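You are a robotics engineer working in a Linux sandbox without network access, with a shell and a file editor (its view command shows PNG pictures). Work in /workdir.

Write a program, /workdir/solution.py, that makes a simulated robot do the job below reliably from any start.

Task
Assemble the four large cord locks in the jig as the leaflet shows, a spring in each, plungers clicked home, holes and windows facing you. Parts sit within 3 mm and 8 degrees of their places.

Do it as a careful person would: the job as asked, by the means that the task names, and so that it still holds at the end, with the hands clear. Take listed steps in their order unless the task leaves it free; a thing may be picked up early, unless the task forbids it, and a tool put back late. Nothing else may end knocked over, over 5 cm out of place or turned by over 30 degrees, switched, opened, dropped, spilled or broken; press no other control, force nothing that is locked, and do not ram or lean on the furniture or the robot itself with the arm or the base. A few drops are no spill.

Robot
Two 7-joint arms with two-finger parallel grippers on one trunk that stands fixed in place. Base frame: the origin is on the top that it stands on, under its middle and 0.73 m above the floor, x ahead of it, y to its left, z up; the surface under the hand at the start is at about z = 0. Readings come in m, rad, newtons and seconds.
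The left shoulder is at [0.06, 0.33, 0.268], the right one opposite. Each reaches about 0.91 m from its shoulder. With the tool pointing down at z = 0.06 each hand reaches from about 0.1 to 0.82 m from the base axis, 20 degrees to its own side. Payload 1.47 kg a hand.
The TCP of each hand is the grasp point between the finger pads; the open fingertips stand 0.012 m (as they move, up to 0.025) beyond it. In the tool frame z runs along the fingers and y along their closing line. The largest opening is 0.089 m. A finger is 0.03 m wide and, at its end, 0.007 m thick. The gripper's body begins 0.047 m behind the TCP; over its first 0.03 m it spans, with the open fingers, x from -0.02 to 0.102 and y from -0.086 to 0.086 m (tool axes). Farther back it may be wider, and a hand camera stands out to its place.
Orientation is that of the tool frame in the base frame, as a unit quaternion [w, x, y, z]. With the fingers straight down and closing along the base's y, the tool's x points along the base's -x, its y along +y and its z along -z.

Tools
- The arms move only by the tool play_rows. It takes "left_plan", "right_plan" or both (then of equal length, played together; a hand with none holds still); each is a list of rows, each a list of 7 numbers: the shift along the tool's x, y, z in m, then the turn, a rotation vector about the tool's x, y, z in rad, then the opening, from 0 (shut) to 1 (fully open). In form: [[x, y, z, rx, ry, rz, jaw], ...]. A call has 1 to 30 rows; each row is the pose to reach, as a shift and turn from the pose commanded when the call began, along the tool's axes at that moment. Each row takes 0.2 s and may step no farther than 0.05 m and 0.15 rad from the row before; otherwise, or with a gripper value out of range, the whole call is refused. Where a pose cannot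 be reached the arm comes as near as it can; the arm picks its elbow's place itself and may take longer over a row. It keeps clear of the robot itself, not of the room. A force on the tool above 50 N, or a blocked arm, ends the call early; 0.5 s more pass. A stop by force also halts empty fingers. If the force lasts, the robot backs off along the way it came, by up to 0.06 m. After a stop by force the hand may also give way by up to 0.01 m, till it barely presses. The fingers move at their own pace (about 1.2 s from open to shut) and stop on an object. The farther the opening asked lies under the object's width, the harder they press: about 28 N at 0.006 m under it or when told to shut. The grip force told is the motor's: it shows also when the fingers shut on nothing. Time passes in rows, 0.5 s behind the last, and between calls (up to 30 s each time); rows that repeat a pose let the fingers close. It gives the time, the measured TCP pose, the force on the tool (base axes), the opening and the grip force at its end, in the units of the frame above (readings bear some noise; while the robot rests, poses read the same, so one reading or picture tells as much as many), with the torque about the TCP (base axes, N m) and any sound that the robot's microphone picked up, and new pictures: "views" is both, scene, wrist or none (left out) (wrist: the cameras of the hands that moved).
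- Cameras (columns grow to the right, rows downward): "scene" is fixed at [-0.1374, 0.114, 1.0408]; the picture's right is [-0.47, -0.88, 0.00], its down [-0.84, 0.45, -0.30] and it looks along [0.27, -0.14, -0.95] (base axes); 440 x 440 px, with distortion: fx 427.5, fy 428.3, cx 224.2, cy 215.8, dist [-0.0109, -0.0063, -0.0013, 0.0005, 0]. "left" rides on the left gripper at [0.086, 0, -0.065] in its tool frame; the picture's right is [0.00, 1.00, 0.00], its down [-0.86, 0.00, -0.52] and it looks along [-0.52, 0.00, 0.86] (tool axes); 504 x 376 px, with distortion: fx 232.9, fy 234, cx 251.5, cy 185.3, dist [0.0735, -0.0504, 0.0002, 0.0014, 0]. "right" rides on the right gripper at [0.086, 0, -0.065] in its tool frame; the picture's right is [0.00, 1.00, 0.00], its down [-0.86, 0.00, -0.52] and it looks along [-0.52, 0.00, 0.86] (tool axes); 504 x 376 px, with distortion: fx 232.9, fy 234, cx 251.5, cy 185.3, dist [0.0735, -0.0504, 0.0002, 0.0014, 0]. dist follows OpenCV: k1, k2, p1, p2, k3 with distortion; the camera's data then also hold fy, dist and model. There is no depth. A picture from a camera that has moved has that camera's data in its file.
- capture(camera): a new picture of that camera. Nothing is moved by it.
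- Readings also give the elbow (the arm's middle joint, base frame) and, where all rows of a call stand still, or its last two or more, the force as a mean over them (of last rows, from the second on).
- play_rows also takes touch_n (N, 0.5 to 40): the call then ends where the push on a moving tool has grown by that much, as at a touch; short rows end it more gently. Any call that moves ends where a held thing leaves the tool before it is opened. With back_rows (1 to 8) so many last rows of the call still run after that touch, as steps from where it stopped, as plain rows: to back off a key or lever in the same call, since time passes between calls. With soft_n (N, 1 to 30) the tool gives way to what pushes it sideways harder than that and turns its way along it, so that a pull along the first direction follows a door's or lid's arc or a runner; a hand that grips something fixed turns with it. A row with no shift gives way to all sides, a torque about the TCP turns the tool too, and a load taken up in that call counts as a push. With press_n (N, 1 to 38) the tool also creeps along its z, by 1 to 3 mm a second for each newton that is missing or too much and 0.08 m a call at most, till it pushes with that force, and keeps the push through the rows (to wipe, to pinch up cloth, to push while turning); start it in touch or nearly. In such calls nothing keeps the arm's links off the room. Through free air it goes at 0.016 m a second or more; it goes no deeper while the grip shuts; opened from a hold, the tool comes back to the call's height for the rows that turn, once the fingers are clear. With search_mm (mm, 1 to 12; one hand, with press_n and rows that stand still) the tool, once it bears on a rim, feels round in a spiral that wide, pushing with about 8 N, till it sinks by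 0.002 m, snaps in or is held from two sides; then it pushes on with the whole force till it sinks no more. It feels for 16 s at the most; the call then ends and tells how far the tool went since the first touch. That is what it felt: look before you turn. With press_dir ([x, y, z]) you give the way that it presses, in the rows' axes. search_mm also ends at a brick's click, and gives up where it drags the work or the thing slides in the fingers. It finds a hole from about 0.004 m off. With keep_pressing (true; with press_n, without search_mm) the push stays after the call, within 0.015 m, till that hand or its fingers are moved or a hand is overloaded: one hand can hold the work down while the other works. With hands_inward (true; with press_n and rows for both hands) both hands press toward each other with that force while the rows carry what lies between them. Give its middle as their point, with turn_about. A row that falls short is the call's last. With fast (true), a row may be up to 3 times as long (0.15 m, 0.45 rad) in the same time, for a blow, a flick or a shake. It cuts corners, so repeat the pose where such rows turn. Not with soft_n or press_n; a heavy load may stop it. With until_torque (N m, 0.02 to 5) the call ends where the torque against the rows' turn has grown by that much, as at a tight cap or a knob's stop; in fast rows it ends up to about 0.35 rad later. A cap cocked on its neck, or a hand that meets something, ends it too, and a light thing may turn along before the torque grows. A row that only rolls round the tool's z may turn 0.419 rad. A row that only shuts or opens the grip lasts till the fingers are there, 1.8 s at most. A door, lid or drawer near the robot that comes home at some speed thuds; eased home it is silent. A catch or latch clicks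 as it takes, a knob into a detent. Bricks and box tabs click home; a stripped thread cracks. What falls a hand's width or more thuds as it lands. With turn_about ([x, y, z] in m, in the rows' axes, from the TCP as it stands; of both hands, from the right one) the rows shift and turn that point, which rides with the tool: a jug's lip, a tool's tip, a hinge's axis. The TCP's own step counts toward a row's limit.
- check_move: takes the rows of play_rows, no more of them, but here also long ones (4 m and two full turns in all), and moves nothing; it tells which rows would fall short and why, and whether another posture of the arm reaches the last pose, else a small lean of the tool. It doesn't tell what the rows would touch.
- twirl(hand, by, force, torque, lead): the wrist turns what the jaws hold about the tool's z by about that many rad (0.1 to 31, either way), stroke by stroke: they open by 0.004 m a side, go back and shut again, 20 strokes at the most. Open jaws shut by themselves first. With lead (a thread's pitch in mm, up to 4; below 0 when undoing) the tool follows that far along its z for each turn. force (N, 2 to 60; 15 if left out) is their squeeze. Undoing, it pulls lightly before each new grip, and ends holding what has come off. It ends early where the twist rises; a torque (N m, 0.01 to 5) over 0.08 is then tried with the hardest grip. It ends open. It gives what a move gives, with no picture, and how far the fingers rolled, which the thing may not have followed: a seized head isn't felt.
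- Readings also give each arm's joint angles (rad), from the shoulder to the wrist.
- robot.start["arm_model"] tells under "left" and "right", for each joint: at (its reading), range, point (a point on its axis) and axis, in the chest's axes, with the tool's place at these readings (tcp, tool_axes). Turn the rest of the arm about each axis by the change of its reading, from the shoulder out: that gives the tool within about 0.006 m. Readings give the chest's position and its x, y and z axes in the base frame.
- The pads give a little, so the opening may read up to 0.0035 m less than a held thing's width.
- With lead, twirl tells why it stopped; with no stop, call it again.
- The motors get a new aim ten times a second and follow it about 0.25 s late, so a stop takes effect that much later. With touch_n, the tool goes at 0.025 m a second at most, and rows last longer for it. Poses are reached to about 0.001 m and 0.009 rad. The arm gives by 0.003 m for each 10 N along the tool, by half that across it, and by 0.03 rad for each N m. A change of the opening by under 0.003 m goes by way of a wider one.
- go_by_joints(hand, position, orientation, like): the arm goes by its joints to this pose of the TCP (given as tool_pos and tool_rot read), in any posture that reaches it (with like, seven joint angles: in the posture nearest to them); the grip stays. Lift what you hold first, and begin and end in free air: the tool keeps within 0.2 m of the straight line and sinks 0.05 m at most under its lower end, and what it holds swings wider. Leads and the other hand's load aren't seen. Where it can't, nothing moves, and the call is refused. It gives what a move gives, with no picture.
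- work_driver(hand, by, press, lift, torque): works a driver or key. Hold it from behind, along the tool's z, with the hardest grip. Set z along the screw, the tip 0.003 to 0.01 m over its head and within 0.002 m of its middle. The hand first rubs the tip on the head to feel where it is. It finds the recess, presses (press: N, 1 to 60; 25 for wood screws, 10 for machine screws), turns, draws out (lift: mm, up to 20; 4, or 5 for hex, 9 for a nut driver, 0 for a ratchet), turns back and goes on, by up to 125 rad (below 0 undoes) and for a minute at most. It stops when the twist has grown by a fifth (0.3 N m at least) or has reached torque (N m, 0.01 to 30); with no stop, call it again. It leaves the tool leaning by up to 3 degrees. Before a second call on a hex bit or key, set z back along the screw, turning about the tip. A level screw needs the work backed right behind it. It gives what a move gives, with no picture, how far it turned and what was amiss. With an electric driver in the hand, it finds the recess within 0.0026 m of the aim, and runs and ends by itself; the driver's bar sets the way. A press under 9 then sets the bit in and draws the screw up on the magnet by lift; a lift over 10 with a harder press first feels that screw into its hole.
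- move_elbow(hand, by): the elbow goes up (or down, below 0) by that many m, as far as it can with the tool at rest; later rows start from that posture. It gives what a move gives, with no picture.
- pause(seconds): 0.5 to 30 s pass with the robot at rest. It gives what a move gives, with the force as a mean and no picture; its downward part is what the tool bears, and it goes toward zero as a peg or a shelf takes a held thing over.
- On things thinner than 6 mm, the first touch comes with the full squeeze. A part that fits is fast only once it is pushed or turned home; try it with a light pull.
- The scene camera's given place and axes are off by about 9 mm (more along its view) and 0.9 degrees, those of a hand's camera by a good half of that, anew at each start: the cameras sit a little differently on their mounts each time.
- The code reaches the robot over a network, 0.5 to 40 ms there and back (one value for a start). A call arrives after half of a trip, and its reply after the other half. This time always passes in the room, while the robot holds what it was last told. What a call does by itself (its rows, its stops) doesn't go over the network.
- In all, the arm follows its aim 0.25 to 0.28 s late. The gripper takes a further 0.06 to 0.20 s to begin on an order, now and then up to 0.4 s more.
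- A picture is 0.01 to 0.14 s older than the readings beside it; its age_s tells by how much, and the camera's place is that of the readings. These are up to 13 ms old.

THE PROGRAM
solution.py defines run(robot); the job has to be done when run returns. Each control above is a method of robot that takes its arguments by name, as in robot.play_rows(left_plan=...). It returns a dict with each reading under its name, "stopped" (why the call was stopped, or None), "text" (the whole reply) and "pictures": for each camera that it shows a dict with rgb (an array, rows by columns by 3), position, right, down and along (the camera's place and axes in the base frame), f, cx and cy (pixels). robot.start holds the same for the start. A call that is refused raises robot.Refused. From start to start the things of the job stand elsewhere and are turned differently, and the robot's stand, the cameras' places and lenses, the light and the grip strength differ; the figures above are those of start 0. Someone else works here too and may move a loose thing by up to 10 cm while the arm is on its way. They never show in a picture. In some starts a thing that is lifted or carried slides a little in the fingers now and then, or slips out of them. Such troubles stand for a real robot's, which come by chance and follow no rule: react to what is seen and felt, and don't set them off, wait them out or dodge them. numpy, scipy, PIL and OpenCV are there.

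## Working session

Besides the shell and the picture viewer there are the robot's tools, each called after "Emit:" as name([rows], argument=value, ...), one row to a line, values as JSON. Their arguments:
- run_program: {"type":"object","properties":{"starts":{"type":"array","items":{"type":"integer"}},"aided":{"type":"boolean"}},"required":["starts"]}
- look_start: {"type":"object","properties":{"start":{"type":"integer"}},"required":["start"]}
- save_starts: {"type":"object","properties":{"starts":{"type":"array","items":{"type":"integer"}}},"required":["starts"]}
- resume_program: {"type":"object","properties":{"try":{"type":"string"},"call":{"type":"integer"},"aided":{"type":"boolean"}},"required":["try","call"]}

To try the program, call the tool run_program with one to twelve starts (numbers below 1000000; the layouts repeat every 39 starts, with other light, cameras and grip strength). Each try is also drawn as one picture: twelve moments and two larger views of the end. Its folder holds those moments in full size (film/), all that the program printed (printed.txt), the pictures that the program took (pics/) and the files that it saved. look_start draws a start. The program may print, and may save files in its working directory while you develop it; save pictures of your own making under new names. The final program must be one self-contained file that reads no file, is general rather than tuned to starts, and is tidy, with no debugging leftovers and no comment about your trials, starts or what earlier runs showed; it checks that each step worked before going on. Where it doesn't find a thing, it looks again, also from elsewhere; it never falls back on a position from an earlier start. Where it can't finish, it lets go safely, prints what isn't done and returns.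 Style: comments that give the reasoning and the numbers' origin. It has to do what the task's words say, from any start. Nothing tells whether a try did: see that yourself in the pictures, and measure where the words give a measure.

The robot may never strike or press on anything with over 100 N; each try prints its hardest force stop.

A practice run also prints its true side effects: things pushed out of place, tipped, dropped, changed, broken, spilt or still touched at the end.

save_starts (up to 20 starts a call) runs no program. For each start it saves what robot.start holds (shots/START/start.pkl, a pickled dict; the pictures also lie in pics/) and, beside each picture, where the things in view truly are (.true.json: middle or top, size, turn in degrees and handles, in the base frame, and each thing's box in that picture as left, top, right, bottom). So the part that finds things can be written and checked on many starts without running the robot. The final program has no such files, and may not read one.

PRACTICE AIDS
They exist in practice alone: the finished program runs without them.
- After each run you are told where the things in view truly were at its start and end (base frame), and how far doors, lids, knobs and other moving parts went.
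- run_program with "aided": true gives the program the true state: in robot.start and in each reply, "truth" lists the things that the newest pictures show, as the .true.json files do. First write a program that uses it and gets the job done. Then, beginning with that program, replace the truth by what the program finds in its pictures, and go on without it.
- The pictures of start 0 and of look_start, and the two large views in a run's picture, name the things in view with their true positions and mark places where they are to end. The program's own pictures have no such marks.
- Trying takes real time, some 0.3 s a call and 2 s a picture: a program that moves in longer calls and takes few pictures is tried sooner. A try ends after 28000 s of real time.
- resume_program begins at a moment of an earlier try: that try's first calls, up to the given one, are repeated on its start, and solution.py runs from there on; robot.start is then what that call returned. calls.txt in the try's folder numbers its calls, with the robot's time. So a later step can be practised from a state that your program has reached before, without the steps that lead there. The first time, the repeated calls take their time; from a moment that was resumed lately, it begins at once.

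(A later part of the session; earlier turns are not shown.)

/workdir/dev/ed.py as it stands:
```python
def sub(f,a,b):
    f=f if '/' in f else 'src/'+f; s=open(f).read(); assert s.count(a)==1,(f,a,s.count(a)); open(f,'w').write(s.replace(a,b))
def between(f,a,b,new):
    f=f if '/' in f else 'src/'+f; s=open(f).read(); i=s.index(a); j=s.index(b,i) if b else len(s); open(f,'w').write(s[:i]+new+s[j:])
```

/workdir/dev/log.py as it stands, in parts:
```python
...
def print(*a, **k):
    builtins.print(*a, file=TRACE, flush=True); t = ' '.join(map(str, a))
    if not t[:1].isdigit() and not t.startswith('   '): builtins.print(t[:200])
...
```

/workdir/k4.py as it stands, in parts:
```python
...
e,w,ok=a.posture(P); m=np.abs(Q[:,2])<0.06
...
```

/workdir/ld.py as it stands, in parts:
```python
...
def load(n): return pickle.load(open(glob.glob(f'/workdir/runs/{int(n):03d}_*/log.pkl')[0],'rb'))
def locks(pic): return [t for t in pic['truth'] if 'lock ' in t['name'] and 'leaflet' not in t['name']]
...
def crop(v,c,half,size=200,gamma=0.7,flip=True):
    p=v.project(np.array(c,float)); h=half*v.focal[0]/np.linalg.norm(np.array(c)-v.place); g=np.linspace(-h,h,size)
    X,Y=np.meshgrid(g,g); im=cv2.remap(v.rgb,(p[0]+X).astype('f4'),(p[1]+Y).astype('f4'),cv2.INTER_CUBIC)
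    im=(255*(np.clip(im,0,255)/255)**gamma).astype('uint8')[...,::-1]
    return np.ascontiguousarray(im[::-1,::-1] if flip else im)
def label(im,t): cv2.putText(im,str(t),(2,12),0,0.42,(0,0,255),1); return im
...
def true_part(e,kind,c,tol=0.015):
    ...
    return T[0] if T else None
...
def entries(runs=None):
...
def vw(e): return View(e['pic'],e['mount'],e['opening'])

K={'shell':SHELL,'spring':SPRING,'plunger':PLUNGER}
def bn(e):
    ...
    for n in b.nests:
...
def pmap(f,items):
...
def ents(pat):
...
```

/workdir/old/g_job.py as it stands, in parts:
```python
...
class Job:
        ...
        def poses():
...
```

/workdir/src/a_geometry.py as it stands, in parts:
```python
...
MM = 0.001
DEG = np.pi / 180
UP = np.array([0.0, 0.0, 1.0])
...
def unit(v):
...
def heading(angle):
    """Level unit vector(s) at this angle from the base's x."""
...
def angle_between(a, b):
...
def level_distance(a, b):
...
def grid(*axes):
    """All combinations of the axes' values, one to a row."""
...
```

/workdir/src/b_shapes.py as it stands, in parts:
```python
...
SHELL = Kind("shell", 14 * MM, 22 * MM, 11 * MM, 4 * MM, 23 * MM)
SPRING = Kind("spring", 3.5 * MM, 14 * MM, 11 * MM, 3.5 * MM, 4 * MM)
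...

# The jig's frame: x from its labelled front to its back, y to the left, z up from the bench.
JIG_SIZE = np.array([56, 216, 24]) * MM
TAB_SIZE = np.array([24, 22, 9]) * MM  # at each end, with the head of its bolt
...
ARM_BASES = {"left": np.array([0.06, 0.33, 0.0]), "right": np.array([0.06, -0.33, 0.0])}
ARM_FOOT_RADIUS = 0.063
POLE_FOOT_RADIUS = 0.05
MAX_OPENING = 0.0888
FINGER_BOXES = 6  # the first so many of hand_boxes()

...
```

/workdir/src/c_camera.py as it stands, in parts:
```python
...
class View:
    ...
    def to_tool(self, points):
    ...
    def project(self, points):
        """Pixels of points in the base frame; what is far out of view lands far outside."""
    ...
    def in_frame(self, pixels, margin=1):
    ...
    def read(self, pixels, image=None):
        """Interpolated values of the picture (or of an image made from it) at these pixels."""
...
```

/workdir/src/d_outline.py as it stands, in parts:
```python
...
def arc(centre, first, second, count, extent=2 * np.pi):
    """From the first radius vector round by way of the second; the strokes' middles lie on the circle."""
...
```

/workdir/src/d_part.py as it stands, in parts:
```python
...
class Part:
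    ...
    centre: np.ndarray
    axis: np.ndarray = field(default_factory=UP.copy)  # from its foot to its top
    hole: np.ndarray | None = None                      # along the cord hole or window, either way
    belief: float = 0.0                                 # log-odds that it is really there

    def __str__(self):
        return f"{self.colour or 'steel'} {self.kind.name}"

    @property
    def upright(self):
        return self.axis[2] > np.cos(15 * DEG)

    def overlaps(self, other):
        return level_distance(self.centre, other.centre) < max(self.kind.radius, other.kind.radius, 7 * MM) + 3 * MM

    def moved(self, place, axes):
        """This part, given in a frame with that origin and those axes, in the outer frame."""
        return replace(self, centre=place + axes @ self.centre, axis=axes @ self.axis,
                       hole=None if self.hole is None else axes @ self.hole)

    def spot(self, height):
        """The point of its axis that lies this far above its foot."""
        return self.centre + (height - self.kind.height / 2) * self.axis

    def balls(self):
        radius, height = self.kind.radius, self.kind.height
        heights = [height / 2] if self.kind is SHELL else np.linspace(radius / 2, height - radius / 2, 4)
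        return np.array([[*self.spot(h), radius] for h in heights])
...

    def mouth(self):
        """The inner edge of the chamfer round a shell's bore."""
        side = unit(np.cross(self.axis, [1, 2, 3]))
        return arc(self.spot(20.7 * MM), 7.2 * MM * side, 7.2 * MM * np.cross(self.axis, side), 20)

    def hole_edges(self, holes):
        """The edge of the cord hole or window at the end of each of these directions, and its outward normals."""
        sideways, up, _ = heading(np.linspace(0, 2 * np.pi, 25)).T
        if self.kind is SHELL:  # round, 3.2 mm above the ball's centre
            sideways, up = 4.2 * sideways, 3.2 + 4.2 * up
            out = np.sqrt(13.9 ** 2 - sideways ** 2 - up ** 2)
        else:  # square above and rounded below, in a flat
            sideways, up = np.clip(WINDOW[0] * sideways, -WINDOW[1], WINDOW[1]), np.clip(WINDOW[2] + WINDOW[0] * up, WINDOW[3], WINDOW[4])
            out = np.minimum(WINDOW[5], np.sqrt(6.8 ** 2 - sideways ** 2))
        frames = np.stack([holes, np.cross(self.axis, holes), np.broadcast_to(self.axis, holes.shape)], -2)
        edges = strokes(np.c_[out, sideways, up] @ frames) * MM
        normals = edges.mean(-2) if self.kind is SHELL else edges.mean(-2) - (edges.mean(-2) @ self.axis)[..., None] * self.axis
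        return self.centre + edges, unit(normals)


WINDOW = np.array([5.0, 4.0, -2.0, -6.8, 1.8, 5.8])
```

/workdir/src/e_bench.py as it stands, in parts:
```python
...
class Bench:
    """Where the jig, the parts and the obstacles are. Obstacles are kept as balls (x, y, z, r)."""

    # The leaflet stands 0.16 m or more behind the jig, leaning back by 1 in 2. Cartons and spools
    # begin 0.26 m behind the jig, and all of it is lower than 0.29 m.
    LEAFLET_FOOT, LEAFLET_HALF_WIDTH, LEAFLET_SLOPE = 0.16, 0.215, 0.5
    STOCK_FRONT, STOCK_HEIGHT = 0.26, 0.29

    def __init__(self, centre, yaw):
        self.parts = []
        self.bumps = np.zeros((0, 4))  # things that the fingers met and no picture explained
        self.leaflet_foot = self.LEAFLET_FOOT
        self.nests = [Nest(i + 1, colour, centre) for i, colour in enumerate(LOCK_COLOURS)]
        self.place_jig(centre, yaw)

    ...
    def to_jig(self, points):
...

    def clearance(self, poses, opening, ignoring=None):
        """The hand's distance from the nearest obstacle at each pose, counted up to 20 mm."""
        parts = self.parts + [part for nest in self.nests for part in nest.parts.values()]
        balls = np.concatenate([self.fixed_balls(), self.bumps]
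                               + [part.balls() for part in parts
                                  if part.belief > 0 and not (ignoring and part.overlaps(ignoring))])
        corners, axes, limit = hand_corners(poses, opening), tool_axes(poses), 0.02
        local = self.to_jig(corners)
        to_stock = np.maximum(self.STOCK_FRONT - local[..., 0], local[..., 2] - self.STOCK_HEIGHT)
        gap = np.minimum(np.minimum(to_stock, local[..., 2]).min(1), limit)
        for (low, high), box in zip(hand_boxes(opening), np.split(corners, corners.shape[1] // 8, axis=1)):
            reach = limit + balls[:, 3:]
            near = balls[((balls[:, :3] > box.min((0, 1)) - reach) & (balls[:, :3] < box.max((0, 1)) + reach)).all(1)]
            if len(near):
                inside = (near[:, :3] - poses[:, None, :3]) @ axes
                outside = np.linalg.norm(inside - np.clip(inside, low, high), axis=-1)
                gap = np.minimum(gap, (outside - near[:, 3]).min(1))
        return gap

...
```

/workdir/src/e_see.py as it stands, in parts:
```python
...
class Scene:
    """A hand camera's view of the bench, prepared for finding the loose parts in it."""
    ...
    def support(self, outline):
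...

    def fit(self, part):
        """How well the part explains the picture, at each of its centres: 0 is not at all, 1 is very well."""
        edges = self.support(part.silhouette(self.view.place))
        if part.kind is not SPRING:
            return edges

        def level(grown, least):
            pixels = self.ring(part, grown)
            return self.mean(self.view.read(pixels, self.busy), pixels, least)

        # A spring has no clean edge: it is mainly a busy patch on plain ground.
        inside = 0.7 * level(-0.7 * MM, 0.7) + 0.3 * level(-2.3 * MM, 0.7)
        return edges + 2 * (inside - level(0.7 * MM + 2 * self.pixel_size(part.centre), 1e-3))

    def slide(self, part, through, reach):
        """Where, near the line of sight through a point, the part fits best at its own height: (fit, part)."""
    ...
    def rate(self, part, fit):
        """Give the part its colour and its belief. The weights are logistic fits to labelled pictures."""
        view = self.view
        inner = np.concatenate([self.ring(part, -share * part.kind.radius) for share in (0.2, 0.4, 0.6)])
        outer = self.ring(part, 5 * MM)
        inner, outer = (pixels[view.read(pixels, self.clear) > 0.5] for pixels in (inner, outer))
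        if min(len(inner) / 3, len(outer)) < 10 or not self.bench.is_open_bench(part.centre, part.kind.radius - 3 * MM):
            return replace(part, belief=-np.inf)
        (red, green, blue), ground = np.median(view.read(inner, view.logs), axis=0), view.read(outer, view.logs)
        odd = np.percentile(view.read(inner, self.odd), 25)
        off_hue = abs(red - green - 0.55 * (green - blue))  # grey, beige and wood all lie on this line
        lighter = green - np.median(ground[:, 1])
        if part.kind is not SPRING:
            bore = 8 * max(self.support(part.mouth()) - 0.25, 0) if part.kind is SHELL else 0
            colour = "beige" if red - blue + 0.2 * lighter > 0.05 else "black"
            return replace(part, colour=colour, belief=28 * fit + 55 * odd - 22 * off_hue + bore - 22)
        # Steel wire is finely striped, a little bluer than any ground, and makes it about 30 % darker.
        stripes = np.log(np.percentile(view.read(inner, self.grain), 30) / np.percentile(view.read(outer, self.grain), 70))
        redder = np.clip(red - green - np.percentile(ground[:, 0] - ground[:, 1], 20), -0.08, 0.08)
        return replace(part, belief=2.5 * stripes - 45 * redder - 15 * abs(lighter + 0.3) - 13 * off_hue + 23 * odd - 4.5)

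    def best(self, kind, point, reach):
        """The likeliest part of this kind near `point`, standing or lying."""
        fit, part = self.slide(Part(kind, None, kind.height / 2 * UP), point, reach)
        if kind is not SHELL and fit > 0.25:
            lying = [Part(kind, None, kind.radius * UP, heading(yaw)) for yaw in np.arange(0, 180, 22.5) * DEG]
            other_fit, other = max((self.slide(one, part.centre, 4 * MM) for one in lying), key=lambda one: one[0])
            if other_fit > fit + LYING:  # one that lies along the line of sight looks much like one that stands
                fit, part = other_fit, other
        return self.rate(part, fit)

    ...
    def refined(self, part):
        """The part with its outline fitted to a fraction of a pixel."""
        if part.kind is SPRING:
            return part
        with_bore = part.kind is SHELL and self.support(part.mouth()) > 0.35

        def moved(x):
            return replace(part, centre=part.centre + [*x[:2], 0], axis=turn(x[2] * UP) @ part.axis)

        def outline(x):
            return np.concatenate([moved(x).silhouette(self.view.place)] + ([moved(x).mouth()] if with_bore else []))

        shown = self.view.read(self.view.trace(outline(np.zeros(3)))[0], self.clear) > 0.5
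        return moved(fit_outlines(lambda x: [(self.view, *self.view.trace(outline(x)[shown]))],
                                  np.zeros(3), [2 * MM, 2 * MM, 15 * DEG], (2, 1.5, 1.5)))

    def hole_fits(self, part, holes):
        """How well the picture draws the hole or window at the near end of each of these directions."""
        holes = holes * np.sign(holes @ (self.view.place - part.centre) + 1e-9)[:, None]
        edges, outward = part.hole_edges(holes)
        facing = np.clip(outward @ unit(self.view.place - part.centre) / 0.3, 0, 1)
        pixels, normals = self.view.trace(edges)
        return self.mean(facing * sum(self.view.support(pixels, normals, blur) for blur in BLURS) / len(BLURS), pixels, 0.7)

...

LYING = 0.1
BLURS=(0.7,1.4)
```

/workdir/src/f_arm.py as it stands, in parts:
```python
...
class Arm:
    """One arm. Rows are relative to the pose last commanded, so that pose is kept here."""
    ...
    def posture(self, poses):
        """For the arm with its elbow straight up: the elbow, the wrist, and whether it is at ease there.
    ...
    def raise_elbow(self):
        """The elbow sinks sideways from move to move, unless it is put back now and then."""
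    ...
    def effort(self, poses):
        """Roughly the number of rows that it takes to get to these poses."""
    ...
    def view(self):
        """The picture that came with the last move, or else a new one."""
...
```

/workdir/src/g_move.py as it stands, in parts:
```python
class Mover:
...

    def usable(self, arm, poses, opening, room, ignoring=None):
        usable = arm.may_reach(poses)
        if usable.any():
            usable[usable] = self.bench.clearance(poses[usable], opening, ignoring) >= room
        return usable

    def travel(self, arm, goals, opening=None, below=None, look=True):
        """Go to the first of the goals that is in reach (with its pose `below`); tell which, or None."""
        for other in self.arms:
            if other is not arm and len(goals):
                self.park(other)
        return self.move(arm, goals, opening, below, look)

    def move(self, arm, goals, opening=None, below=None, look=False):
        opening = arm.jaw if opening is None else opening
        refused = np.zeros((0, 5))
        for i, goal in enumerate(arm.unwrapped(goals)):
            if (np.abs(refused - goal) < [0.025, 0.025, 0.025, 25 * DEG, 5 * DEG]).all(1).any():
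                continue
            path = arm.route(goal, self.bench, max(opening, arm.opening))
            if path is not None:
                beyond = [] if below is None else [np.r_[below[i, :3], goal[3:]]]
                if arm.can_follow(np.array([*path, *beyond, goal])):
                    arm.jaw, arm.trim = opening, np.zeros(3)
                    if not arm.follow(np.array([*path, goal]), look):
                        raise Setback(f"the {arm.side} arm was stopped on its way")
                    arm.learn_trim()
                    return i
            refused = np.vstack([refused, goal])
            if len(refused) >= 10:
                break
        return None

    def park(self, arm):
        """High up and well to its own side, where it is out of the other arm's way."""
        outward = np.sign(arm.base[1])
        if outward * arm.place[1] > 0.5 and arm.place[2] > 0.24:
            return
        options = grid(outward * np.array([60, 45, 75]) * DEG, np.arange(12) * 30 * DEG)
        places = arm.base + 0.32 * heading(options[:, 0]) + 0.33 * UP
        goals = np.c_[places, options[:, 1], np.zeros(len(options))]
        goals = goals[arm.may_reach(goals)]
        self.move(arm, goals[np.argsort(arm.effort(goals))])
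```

View /workdir/start0/pics/000_scene.png

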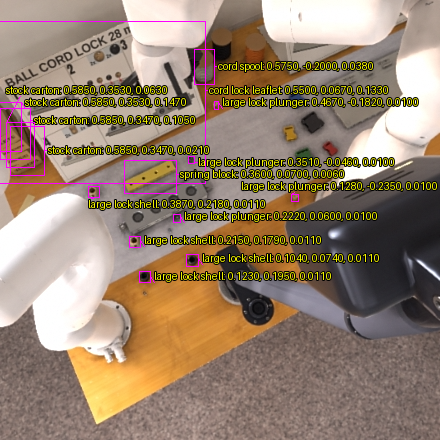

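```bash
cd /workdir && grep -h "tool\[" runs/017_*/printed.txt runs/018_*/trace.txt | grep held | sed -E 's/^ +//' | awk '{print}' | cut -c1-140 | python -c "
import sys,re,numpy as np
for l in sys.stdin:
    m=re.search(r'(shell|spring|plunger) \[[^]]*\] y(\S+) t(\S+) tool\[([^]]*)\].*held\[([^]]*)\]',l)
    if m: 
        d=np.array(m[4].split(),float)-np.array(m[5].split(),float); print(m[1][:2],m[2],m[3],d.round(1),end=' | ')
"; echo; grep -h "left the tool" runs/*/printed.txt runs/*/calls.txt 2>/dev/null | cut -c1-250 | head; python - <<'E'
from ld import *
for r,i,e in entries():
    if e.get('held') is not None and e['cam']!='scene':
        v=vw(e); T=[t for t in locks(e['pic']) if level_distance(t['centre'],v.tool_place)<0.02 and t['centre'][2]>0.04]
        if T:
            t=max(T,key=lambda t:t['centre'][2]); p=(v.to_tool(np.array(t['centre']))*1000).round(0)
            print(r[-2:],t['name'].split()[-1][:2],p,t['tilt'],end=' | ')
E
```

```text
sh -90 0 [-0.2 -1.4  0. ] | sh -90 0 [-0.1 -1.  -0.5] | sh -90 0 [-0.9 -0.7 -0.8] | sh -89 0 [-0.2 -0.7 -0.8] | sh 89 0 [ 1.3 -2.6 22.8] | sh 89 0 [-1.  -0.9 22. ] | sh -89 1 [-0.1 -0.1 -0.8] | sh -90 0 [ 0.8 -0.8 -0.7] | sh 89 0 [-0.1 -0.1  0.5] | sh -90 1 [-0.9 -0.2 -0.5] | sh -89 1 [ 0.   0.  23.8] | sp -67 1 [-0.4 -0.3  0.4] | sh -90 0 [-0.8 -0.2 24.5] | sh 89 0 [ 0.2  0.1 -0.7] | sh -90 0 [0.  0.2 0. ] | sh 89 1 [-0.5  0.   0.2] | sh -90 4 [-1.6  0.4 -3.1] | sh -90 0 [ 0.1  1.5 21.9] | sp -66 1 [-1.4  0.6  0.4] | sh -87 0 [-2.2  0.7 23.6] | sh -90 0 [-2.   0.6 23.6] | sh -89 0 [ 1.   0.3 -0.1] | sh -88 0 [ 1.6  0.9 -0.4] | sh -90 0 [ 1.5  0.6 -0.5] | sh -90 0 [ 1.3  0.8 -1. ] | sp 20 0 [ 0.8  0.6 -0.6] | sp -57 0 [1.5 0.2 0.1] | sh 88 0 [ 0.8  0.5 23.3] | sh -89 0 [ 0.5  0.1 23.2] | sh -87 0 [-1.3  0.1 25.3] |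 sh 27 0 [0.7 0.8 0.1] | pl 85 0 [-0.4 -1.   0. ] | sp 85 0 [ 0.9 -0.4  0. ] | pl -77 0 [ 0.4 -0.5 -0.4] | sp -5 0 [-1.8 -0.2 -0.2] | sh 76 0 [1.8 0.6 0. ] | sh -79 0 [-0.5 -0.4 -0.8] | pl 62 0 [-0.3 -0.2 -0.6] | sp -65 1 [ 0.2  0.1 -0.1] | sh -65 0 [ 0.8  0.2 -0.6] | pl -9 0 [-0.3  0.8  0.8] | sp 24 0 [-0.3 -1.1 -0.5] | pl -27 0 [-0.4 -0.5  0.7] | sh 36 1 [-0.9  0.2 -0.4] | sh 44 0 [ 1.9 -1.1 -0.4] | sp 71 1 [-1.4  0.6  0.7] | sh -70 0 [-0.1  0.4 -0.5] | pl 77 1 [ 1.  -1.   0.5] | sp 23 0 [-0.1 -1.  -0.8] | pl -39 1 [-0.3 -0.4 -0.3] | sh -18 0 [ 0.  -1.2  0.2] | sh 83 0 [ 0.8 -0.3 -0.3] | pl -53 0 [ 0.5  0.9 -0.5] | sp -70 0 [ 0.4  0.6 -0.1] | sh 4 0 [ 0.6  0.6 -0.1] | pl 73 0 [ 1.3  0.  -0.4] | sh 40 0 [ 1.9  0.1 -0.3] | pl -9 0 [ 0.4 -0.4 -0.8] | pl 8 0 [ 0.5  0.1 -0.1] | sh -66 0 [ 1.4 -0.6 -0.1] | pl 25 0 [-0.6  0.5  0.1] | sh 33 0 [-0.1 -0.8  0.1] | sp -74 0 [ 0.3 -1.3 -1.1] | sh 15 1 [0.8 0.1 0.4] | 
82 [199+6.0] seat_shell/bring_over/travel/move t162 l 29 [222.7 466.   88.7] [-157.9    0.3] o 0.0235 F [0.6, 0.5, -0.7] {'stopped': 'stopped in row 15 (left hand): the held thing left the tool; the commanded pose is now the'}
128 [420+5.7] drop_spring/bring_over t330 l 19 [360.1 152.3  93.3] [-106.8    0.2] o 0.0053 g 0.1 F [-0.4, 0.5, 0.5] {'stopped': 'stopped in row 19 (left hand): the held thing left the tool; the commanded pose is now the'}
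47 sh [ 1. -1. 19.] 0 | 47 sh [ 6. -1. 19.] 0 | 47 sh [ 0. -1. 20.] 0 | 47 sh [ 0. -1. 19.] 0 | 47 sh [-0. -1. 21.] 0 | 47 sp [-10.  -1.  26.] 0 | 47 sp [ 0. -1. 26.] 1 | 47 sp [ 0. -1. 25.] 0 | 47 sp [ 0. -0. 23.] 0 | 47 pl [-0. -0. 28.] 1 | 47 pl [ 1. -1. 28.] 0 | 47 pl [ 1. -1. 27.] 0 | 47 pl [ 1. -1. 27.] 1 | 47 pl [ 2. -1. 27.] 0 | 47 pl [-0. -1. 27.] 0 | 61 sh [ 2.  0. 20.] 0 | 61 sh [ 2.  1. 20.] 0 | 61 sh [-1.  1. 19.] 0 | 61 sp [ 1.  1. 24.] 0 | 61 sp [-1.  0. 26.] 0 | 41 sh [ 4.  0. 20.] 0 | 41 sh [ 5.  1. 19.] 0 | 41 sh [ 0.  1. 20.] 0 | 41 sh [-2. -0. 20.] 0 | 41 sh [ 6. -0. 20.] 0 | 41 sh [-0.  0. 20.] 0 | 41 sp [ 8.  0. 25.] 0 | 41 sp [-1.  0. 26.] 0 | 41 sp [-1. -1. 25.] 0 | 41 sp [-0. -0. 26.] 0 | 41 pl [-13.  -0.  28.] 0 | 41 pl [-4.  0. 28.] 0 | 41 pl [-2. -0. 27.] 1 | 41 pl [ 0.  0. 27.] 0 | 43 sh [ 2.  1. 19.] 0 | 43 sh [-0.  1. 19.] 0 | 43 sh [-0.  1. 20.] 0 | 54 sh [ 4. -0. 19.] 0 | 54 sh [-1. -1. 20.] 0 | 54 sh [ 7. -1. 19.] 0 | 54 sh [ 1. -1. 20.] 0 | 54 sh [ 8.  0. 21.] 0 | 55 sh [-0.  1. 19.] 0 | 55 sh [ 0.  1. 19.] 1 | 55 sh [-0.  1. 19.] 0 | 55 sh [ 2.  1. 21.] 0 | 55 sp [-1.  1. 25.] 0 | 55 sp [ 0.  1. 25.] 0 | 55 sp [-1.  1. 25.] 0 | 55 sp [ 1.  1. 25.] 0 | 55 pl [-0.  1. 27.] 0 | 60 sh [ 1.  1. 18.] 0 | 60 sh [-1.  0. 19.] 0 | 60 sh [ 0.  0. 21.] 0 | 60 sh [-2.  0. 20.] 0 | 60 sp [-0. -0. 26.] 0 | 60 sp [-0. -0. 24.] 1 | 60 sp [ 1. -0. 25.] 0 | 60 sp [-12.   1.  22.] 90 | 60 pl [ 3.  0. 28.] 0 | 60 pl [-1.  0. 27.] 0 | 60 pl [ 1. -0. 26.] 0 | 60 pl [ 3. -0. 26.] 0 | 60 pl [-0.  0. 28.] 1 | 62 sh [-11.   1.  19.] 0 | 62 sh [ 0. -1. 20.] 0 | 62 sh [-1. -1. 19.] 0 | 62 sh [-1. -0. 20.] 0 | 62 sp [-1. -1. 25.] 0 | 62 sp [ 1. -0. 25.] 1 | 62 sp [ 1. -1. 25.] 1 | 62 sp [ 1. -0. 25.] 1 | 62 pl [-1. -1. 28.] 0 | 
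```

```bash
cd /workdir && cat > /tmp/e1.py <<'E'
import sys; sys.path.insert(0,'dev')
from ed import *
sub('e_bench.py','''    # begin 0.26 m behind the jig, and all of it is lower than 0.29 m.
''','''    # begin 0.26 m behind the jig, and all of it is lower than 0.29 m. Then comes the wall.
''')
sub('e_bench.py','STOCK_FRONT, STOCK_HEIGHT = 0.26, 0.29','STOCK_FRONT, STOCK_HEIGHT, WALL = 0.26, 0.29, 0.39')
sub('e_bench.py','''        local = self.to_jig(corners)
        to_stock = np.maximum(self.STOCK_FRONT - local[..., 0], local[..., 2] - self.STOCK_HEIGHT)
        gap = np.minimum(np.minimum(to_stock, local[..., 2]).min(1), limit)
''','''        gap = np.minimum(np.minimum(self.distance_from_back(corners), corners[..., 2]).min(1), limit)
''')
sub('e_bench.py','''    def clearance(self, poses, opening, ignoring=None):''','''    def distance_from_back(self, points):
        """From the stock and the wall."""
        ahead, _, height = np.moveaxis(self.to_jig(points), -1, 0)
        return np.minimum(np.maximum(self.STOCK_FRONT - ahead, height - self.STOCK_HEIGHT), self.WALL - ahead)

    def clearance(self, poses, opening, ignoring=None):''')
between('g_move.py','    def usable(','    def travel(','''    def room(self, arm, poses, opening, ignoring=None):
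        """The hand's clearance at each pose; below zero where the arm cannot stand well."""
        elbow, wrist, at_ease = arm.posture(poses)
        at_ease &= self.bench.distance_from_back(np.linspace(elbow, wrist, 4)).min(0) > LINK_RADIUS
        room = np.full(len(poses), -1.0)
        if at_ease.any():
            room[at_ease] = self.bench.clearance(poses[at_ease], opening, ignoring)
        return room

''')
sub('b_shapes.py','POLE_FOOT_RADIUS = 0.05\n','POLE_FOOT_RADIUS = 0.05\nLINK_RADIUS = 0.055\n')
sub('g_move.py','''        refused = np.zeros((0, 5))
''','''        refused = np.zeros((0, 5))
        arm.raise_elbow()
''')
between('g_move.py','        options = grid(outward',None,'''        options = grid(outward * np.array([60, 45, 75]) * DEG, [0.32, 0.4], [0.33, 0.25], np.arange(12) * 30 * DEG)
        places = arm.base + options[:, 1:2] * heading(options[:, 0]) + options[:, 2:3] * UP
        goals = np.c_[places, options[:, 3], np.zeros(len(options))]
        goals = goals[self.room(arm, goals, arm.opening) > 15 * MM]
        self.move(arm, goals[np.argsort(arm.effort(goals) + 50 * (0.33 - goals[:, 2]))])
''')
import re
for f in ('h_find.py','i_handle.py','j_job.py'):
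    s=open('src/'+f).read()
    s=re.sub(r'self\.usable\(arm, (\w+), ([\w.+ ]+), ([\d.]+ \* MM)\)',r'(self.room(arm, \1, \2) > \3)',s)
    s=re.sub(r'\[\((self\.room\([^)]*\) > [\d.]+ \* MM)\)\]',r'[\1]',s)
    open('src/'+f,'w').write(s)
E
python /tmp/e1.py; grep -n "usable\|may_reach\|self.room" src/*.py; cat dev/x_drop.py; cat k4.py | head -40
```

```text
src/g_move.py:60:        goals = goals[self.room(arm, goals, arm.opening) > 15 * MM]
src/h_find.py:25:            if self.travel(arm, goals[self.room(arm, goals, opening) > 10 * MM], opening) is not None:
src/h_find.py:50:            poses = poses[self.room(arm, poses, MAX_OPENING) > 15 * MM]
src/h_find.py:155:            good = fresh & (self.room(arm, poses, opening) > 6 * MM) & self.in_sight(poses, opening, part)
src/i_handle.py:22:        good = arm.may_reach(poses) & (askew <= (21 if for_jig and kind is PLUNGER else 61 if kind is SHELL else 90) * DEG)
src/i_handle.py:88:        poses = poses[self.room(arm, poses, arm.opening + GRASP_ROOM) > 0.5 * MM]
src/j_job.py:12:        poses = poses[self.room(arm, poses, arm.opening) > 1 * MM]
src/j_job.py:39:        self.travel(arm, goals[self.room(arm, goals, MAX_OPENING) > 5 * MM], MAX_OPENING)

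def DROP(nest): return 0
def truth_near(arm, kind, p, avoid):
    T = [t for t in lock_truth(arm.reply) if kind.name in t['name'] and all(level_distance(t['centre'], a) > 0.004 for a in avoid)]
    return min(T, key=lambda t: level_distance(t['centre'], p), default=None)
def run(robot):
    job = Job(robot); job.locate_jig(); arm = job.main; rng = np.random.default_rng(int(abs(robot.start['left_tool_pos'][0]) * 1e5)); done = []
    for kind, colour in ((SHELL, 'black'), (PLUNGER, 'beige'), (SPRING, None), (SHELL, 'beige'), (PLUNGER, 'black'), (SPRING, None), (PLUNGER, 'black'), (SHELL, 'black')):
        try:
            job.bench.parts = [p for p in job.bench.parts if not any(level_distance(p.centre, d) < 0.02 for d in done)]
            job.ruled_out = [Part(SHELL, None, d) for d in done]
            job.fetch(kind, colour)
            spots = [s for s in job.free_spots(job.bench.centre) if all(level_distance(s, d) > 0.07 for d in done)]; spot = spots[rng.integers(min(len(spots), 25))]
            d = heading(rng.uniform(0, 6.28)); g = poses_holding(spot - 0.06 * d + 0.09 * UP, np.zeros(3), arm.pose[3] + np.arange(6), 0.0); g = raised(shifted(g, -0.05 * UP), arm.opening, arm.clear_height)
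            if job.travel(arm, g[job.usable(arm, g, arm.opening, 0.005)]) is None: job.set_down(arm); continue
            known = [t['centre'] for e in LOG for t in lock_truth(e['pic']) if t['centre'][2] < 0.02]
            path = np.linspace(arm.pose, shifted(arm.pose, 0.12 * d), 6)[1:]; arm.held = None; arm.jaw = 2 * kind.radius + 0.02; arm.follow(path)
            g = poses_holding(spot + 0.14 * UP, np.array([0.02, 0, 0]), arm.pose[3] + np.arange(6), 0.0); job.travel(arm, g[job.usable(arm, g, MAX_OPENING, 0.005)], MAX_OPENING)
            t = truth_near(arm, kind, spot, known)
            if t is None: print('DROP', kind.name, 'not in view'); continue
            print('DROP', kind.name, 'tilt', t['tilt'], 'z', t['centre'][2], 'from spot', round(level_distance(t['centre'], spot) * 1000))
            part = Part(kind, colour, np.array(t['centre'])); done.append(part.centre); y0 = rng.uniform(0, 6.28); op = 2 * kind.radius + 0.03
            if t['tilt'] < 5: continue
            for k in range(4):
                NOTE.update(drop=len(done), kind=kind.name, c=part.centre, k=k)
                o = grid(np.arange(len(job.STANCES)) if k < 3 else [2], y0 + k * 1.1 + np.array([0, np.pi, 0.3, np.pi + 0.3]))
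                P = job.close_poses(part, job.STANCES[o[:, 0].astype(int)], o[:, 1])
                job.travel(arm, P[job.usable(arm, P, op, 0.006) & job.in_sight(P, op, part)], op)
            NOTE.clear()
        except Setback as s:
            print('setback', s); job.recover()
from ld import *
a=Arm.__new__(Arm); a.base=ARM_BASES['left']
S=[x for r in glob.glob('runs/01[78]_*') for x in pickle.load(open(r+'/poses.pkl','rb')) if x[0]=='left']
P=np.array([x[1] for x in S]); Q=np.array([x[2] for x in S]); E=np.array([x[3] for x in S])
e,w,ok=a.posture(P); m=np.abs(Q[:,2])<0.06
print(m.sum(),ok.mean(),np.percentile(np.linalg.norm(e-E,axis=1)[m],[50,90,100]))
d=level_distance(e,E)
for lo,hi in((0,.02),(.02,.04),(.04,.06),(.06,.1),(.1,.2)): k=(d>=lo)&(d<hi)&ok; print(lo,k.sum(),'|q3|',np.percentile(np.abs(Q[k,2]),[50,90,100]).round(2),'dz',np.median((e-E)[k,2]).round(3))
for p in(0,15,25,38,-20,-35,-72):
    print('pitch',p)
    for r in(.1,.15,.2,.25,.35,.5,.6,.7):
        f=np.arange(0,181,10); o=a.posture(np.c_[np.tile(a.base+[r,0,.04],(len(f),1)),f*DEG,0*f+p*DEG])[2]; print('  ',r,(f[o].min(),f[o].max()) if o.any() else '-',end='')
    print()
```

```bash
cd /workdir && python - <<'E'
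from ld import *
ims=[]
for r,i,e in entries(['011_start60']):
    for t in locks(e['pic']):
        if t['tilt']>45 and t['centre'][2]<0.01:
            v=vw(e); c=np.array(t['centre']); d=np.linalg.norm(c-v.place)
            if d<0.16 and v.in_frame(v.project(c),20):
                ims.append(label(crop(v,c,0.03,200),i)); last=(t,bn(e).to_jig(c),c)
print(last, level_distance(last[2],ARM_BASES['left']))
cv2.imwrite('v/a.png',np.hstack(ims[:5]))
rows={}
for r,i,e in ents('018_*'):
    n=e['note']
    if n and not e['tag'] and n['kind']=='plunger':
        v=vw(e); t=true_part(e,'plunger',n['c'])
        rows.setdefault((r,n['drop']),[]).append(label(crop(v,n['c'],0.015,120,0.6),f"{r[-2:]}/{i} y{t['yaw']:.0f} t{t['tilt']:.0f}" if t else '-'))
R=[np.hstack((x+[x[0]*0]*4)[:4]) for x in rows.values()]
R+=[R[0]*0]*(len(R)%2)
cv2.imwrite('v/b.png',np.vstack([np.hstack(R[i:i+2]) for i in range(0,len(R),2)]))
E
```

```text
({'name': 'lock spring', 'centre': [0.301, 0.293, 0.003], 'size': [0.007, 0.007, 0.014], 'yaw': -90.0, 'tilt': 90, 'foot_top_z': [-0.001, 0.008]}, array([ 0.0348, -0.0269,  0.003 ]), array([0.301, 0.293, 0.003])) 0.24382370680473217
```

View /workdir/v/a.png

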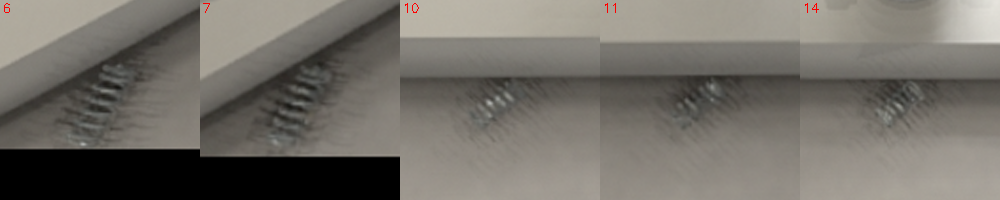

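View /workdir/v/b.png

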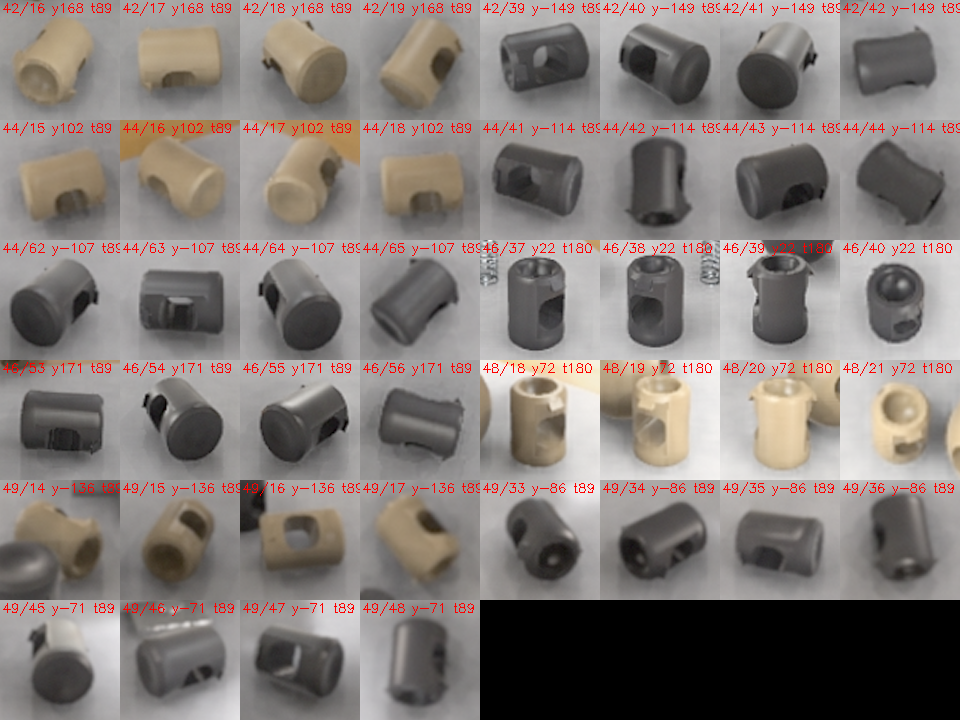

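```bash
cd /workdir && python - <<'E'
from ld import *
import json
J=pickle.load(open('jigs.pkl','rb'))
print(type(J), J[0] if not isinstance(J,dict) else list(J.items())[0])
a=Arm.__new__(Arm); a.base=ARM_BASES['left']
for p in(-60,-66,-72):
    print('pitch',p)
    for r in(.15,.2,.25,.28,.31,.35,.4,.5,.6,.7):
        f=np.arange(0,181,5); o=a.posture(np.c_[np.tile(a.base+[r,0,.03],(len(f),1)),f*DEG,0*f+p*DEG])[2]; print('  ',r,(int(f[o].min()),int(f[o].max())) if o.any() else '-',end='')
    print()
names={}
for s in range(39):
    T={}
    for f in glob.glob(f'shots/{s}/pics/*.true.json'):
        d=json.load(open(f)); d=d if isinstance(d,list) else d.get('things',d)
        for t in d: T[(t['name'],tuple(t['centre']))]=t
    b=Bench(*J[s][:2])
    for (n,c),t in T.items(): names.setdefault(n,[]).append(b.to_jig(np.array(c)))
for n,v in names.items(): v=np.array(v); print(n,len(v),v.min(0).round(3),v.max(0).round(3))
E
```

```text
<class 'list'> (array([0.2445, 0.0815, 0.    ]), np.float64(0.0))
pitch -60
   0.15 -   0.2 -   0.25 -   0.28 -   0.31 (60, 100)   0.35 (45, 115)   0.4 (35, 130)   0.5 (40, 130)   0.6 (75, 130)   0.7 (100, 135)
pitch -66
   0.15 -   0.2 -   0.25 -   0.28 -   0.31 -   0.35 (50, 100)   0.4 (35, 115)   0.5 (50, 125)   0.6 (80, 130)   0.7 (105, 130)
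pitch -72
   0.15 (155, 155)   0.2 (150, 155)   0.25 -   0.28 -   0.31 -   0.35 (50, 90)   0.4 (35, 105)   0.5 (55, 125)   0.6 (85, 125)   0.7 (105, 130)
large lock shell 151 [-0.221 -0.208  0.011] [0.201 0.328 0.011]
lock spring 75 [-0.21  -0.304  0.003] [0.162 0.287 0.007]
large lock plunger 156 [-0.222 -0.355  0.01 ] [0.222 0.154 0.01 ]
stock carton 81 [0.292 0.249 0.021] [0.34  0.306 0.147]
cord lock leaflet 28 [ 0.261 -0.031  0.133] [0.31  0.022 0.133]
spring block 23 [ 0.076 -0.015  0.006] [0.115 0.019 0.006]
cord spool 53 [ 0.247 -0.439  0.038] [ 0.358 -0.247  0.038]
blue buckle body 13 [ 0.067 -0.479  0.006] [ 0.119 -0.442  0.006]
yellow buckle body 16 [-0.013 -0.406  0.006] [ 0.041 -0.368  0.006]
black buckle body 12 [-0.015 -0.478  0.007] [ 0.037 -0.44   0.007]
green buckle body 10 [-0.069 -0.403  0.006] [-0.04  -0.364  0.006]
red buckle body 2 [-0.062 -0.471  0.006] [-0.061 -0.459  0.006]
buckle leaflet 3 [ 0.236 -0.7    0.133] [ 0.287 -0.682  0.133]
```

```bash
cd /workdir && cat > /tmp/e2.py <<'E'
import sys; sys.path.insert(0,'dev')
from ed import *
sub('d_part.py','''    def __str__(self):''','''    @classmethod
    def resting(cls, kind, axis=UP):
        """A part of this kind at the height at which it rests on the bench with its axis this way."""
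        along, across = abs(axis[2]), np.hypot(*axis[:2])
        height = along * kind.height / 2 + across * (SHELL_FLAT if kind is SHELL else kind.radius)
        if kind is SHELL and along < kind.height / 2 / kind.radius:
            height = kind.radius
        return cls(kind, None, height * UP, axis)

    def __str__(self):''')
sub('d_part.py','''    @property
    def upright(self):
        return self.axis[2] > np.cos(15 * DEG)
''','''    @property
    def tilt(self):
        return angle_between(self.axis, UP)

    @property
    def upright(self):
        return self.tilt < 15 * DEG

    @property
    def lying(self):
        return abs(self.axis[2]) < 0.5
''')
between('d_part.py','    def mouth(self):','    def hole_edges','''    def mouth(self):
        """The edge of a shell's bore, inside its chamfer, or of the socket in a plunger's foot; and the way it faces."""
        height, radius, facing = (20.7, 7.2, self.axis) if self.kind is SHELL else (SOCKET[0], SOCKET[1], -self.axis)
        side = radius * MM * unit(np.cross(self.axis, [1, 2, 3]))
        return arc(self.spot(height * MM), side, np.cross(self.axis, side), 20), facing

''')
sub('d_part.py','''np.clip(WINDOW[0] * sideways, -WINDOW[1], WINDOW[1]), np.clip(WINDOW[2] + WINDOW[0] * up, WINDOW[3], WINDOW[4])
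            out = np.minimum(WINDOW[5], np.sqrt(6.8 ** 2 - sideways ** 2))''','''np.clip(5 * sideways, -4, 4), np.clip(5 * up - 2, -6.8, 1.8)
            out = np.minimum(5.8, np.sqrt(6.8 ** 2 - sideways ** 2))''')
sub('d_part.py','WINDOW = np.array([5.0, 4.0, -2.0, -6.8, 1.8, 5.8])','SOCKET=[0.3,4.4]')
sub('b_shapes.py','''
# The jig's frame''','''SHELL_FLAT = 8.7 * MM  # radius of the flats at a shell's foot and top

# The jig's frame''')
sub('e_see.py','''    def fit(self, part):''','''    def mouth_fit(self, part):
        """How well the picture draws the part's open end; 0 if that is turned away."""
        outline, facing = part.mouth()
        return self.support(outline) if facing @ unit(self.view.place - part.centre) > 0.2 else 0.0

    def fit(self, part):''')
sub('e_see.py','max(self.support(part.mouth()) - 0.25, 0)','max(self.mouth_fit(part) - 0.25, 0)')
sub('e_see.py','self.support(part.mouth()) > 0.35','self.mouth_fit(part) > 0.35')
sub('e_see.py','[moved(x).mouth()] if','[moved(x).mouth()[0]] if')
sub('e_see.py','self.slide(Part(kind, None, kind.height / 2 * UP), point, reach)','self.slide(Part.resting(kind), point, reach)')
sub('e_see.py','[Part(kind, None, kind.radius * UP, heading(yaw)) for','[Part.resting(kind, heading(yaw)) for')
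sub('e_see.py','fit + LYING:','fit + 0.1:')
sub('e_see.py','for blur in BLURS) / len(BLURS)','for blur in (0.7, 1.4)) / 2')
sub('e_see.py','\n\nLYING = 0.1\nBLURS=(0.7,1.4)\n','')
E
python /tmp/e2.py; cat > p1.py <<'E'
# features of posture hypotheses per study (upright parts from 017/018 job looks, dropped ones from 018)
from ld import *
def groups():
    G={}
    for pat in ('017_*','018_*'):
        for r,i,e in ents(pat):
            n=e.get('note')
            if n and not e['tag']: G.setdefault((r,'d',n['drop']),[]).append((i,e,n['kind'],n['c']))
            elif e['tag'].endswith('go_close') and e['part']:
                T=[t for t in locks(e['pic']) if level_distance(t['centre'],e['part']['centre'])<0.012]
                if T: G.setdefault((r,tuple(T[0]['centre'])),[]).append((i,e,T[0]['name'].split()[-1],np.array(T[0]['centre'])))
    return G
def postures(kind):
    tilts=(35,100) if kind is SHELL else (90,)
    yaws=np.arange(0,180 if kind is SPRING else 360,30 if kind is SHELL else 15)*DEG
    return [UP,-UP]+[np.sin(t*DEG)*heading(y)+np.cos(t*DEG)*UP for t in tilts for y in yaws]
def work(g):
    key,L=g; kind=K[L[0][2]]; out=[]
    for i,e,_,c in L:
        sc=Scene(vw(e),bn(e)); seen=sc.best(kind,c,0.008); rows=[]
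        for a in postures(kind):
            f,p=sc.slide(Part.resting(kind,a),seen.centre,0.004)
            if kind is SPRING: rows.append((f,p.centre,0,np.zeros(36))); continue
            p=sc.refined(p) if abs(a[2])==1 else p
            s=unit(np.cross(a,[1,2,3])); t=np.arange(36)[:,None]*5*DEG
            rows.append((f,p.centre,sc.mouth_fit(p),sc.hole_fits(p,np.cos(t)*s+np.sin(t)*np.cross(a,s))))
        out.append(dict(i=i,bel=seen.belief,cam=sc.view.place,rows=[np.array(x) for x in zip(*rows)]))
    t=true_part(L[0][1],kind.name,L[0][3])
    return key,kind.name,t and t['tilt'],L[0][3],out
if __name__=='__main__':
    t=time.time(); R=pmap(work,list(groups().items())); pickle.dump(R,open('post.pkl','wb')); print(len(R),time.time()-t)
E
python p1.py
```

```text
115 143.30437469482422
```

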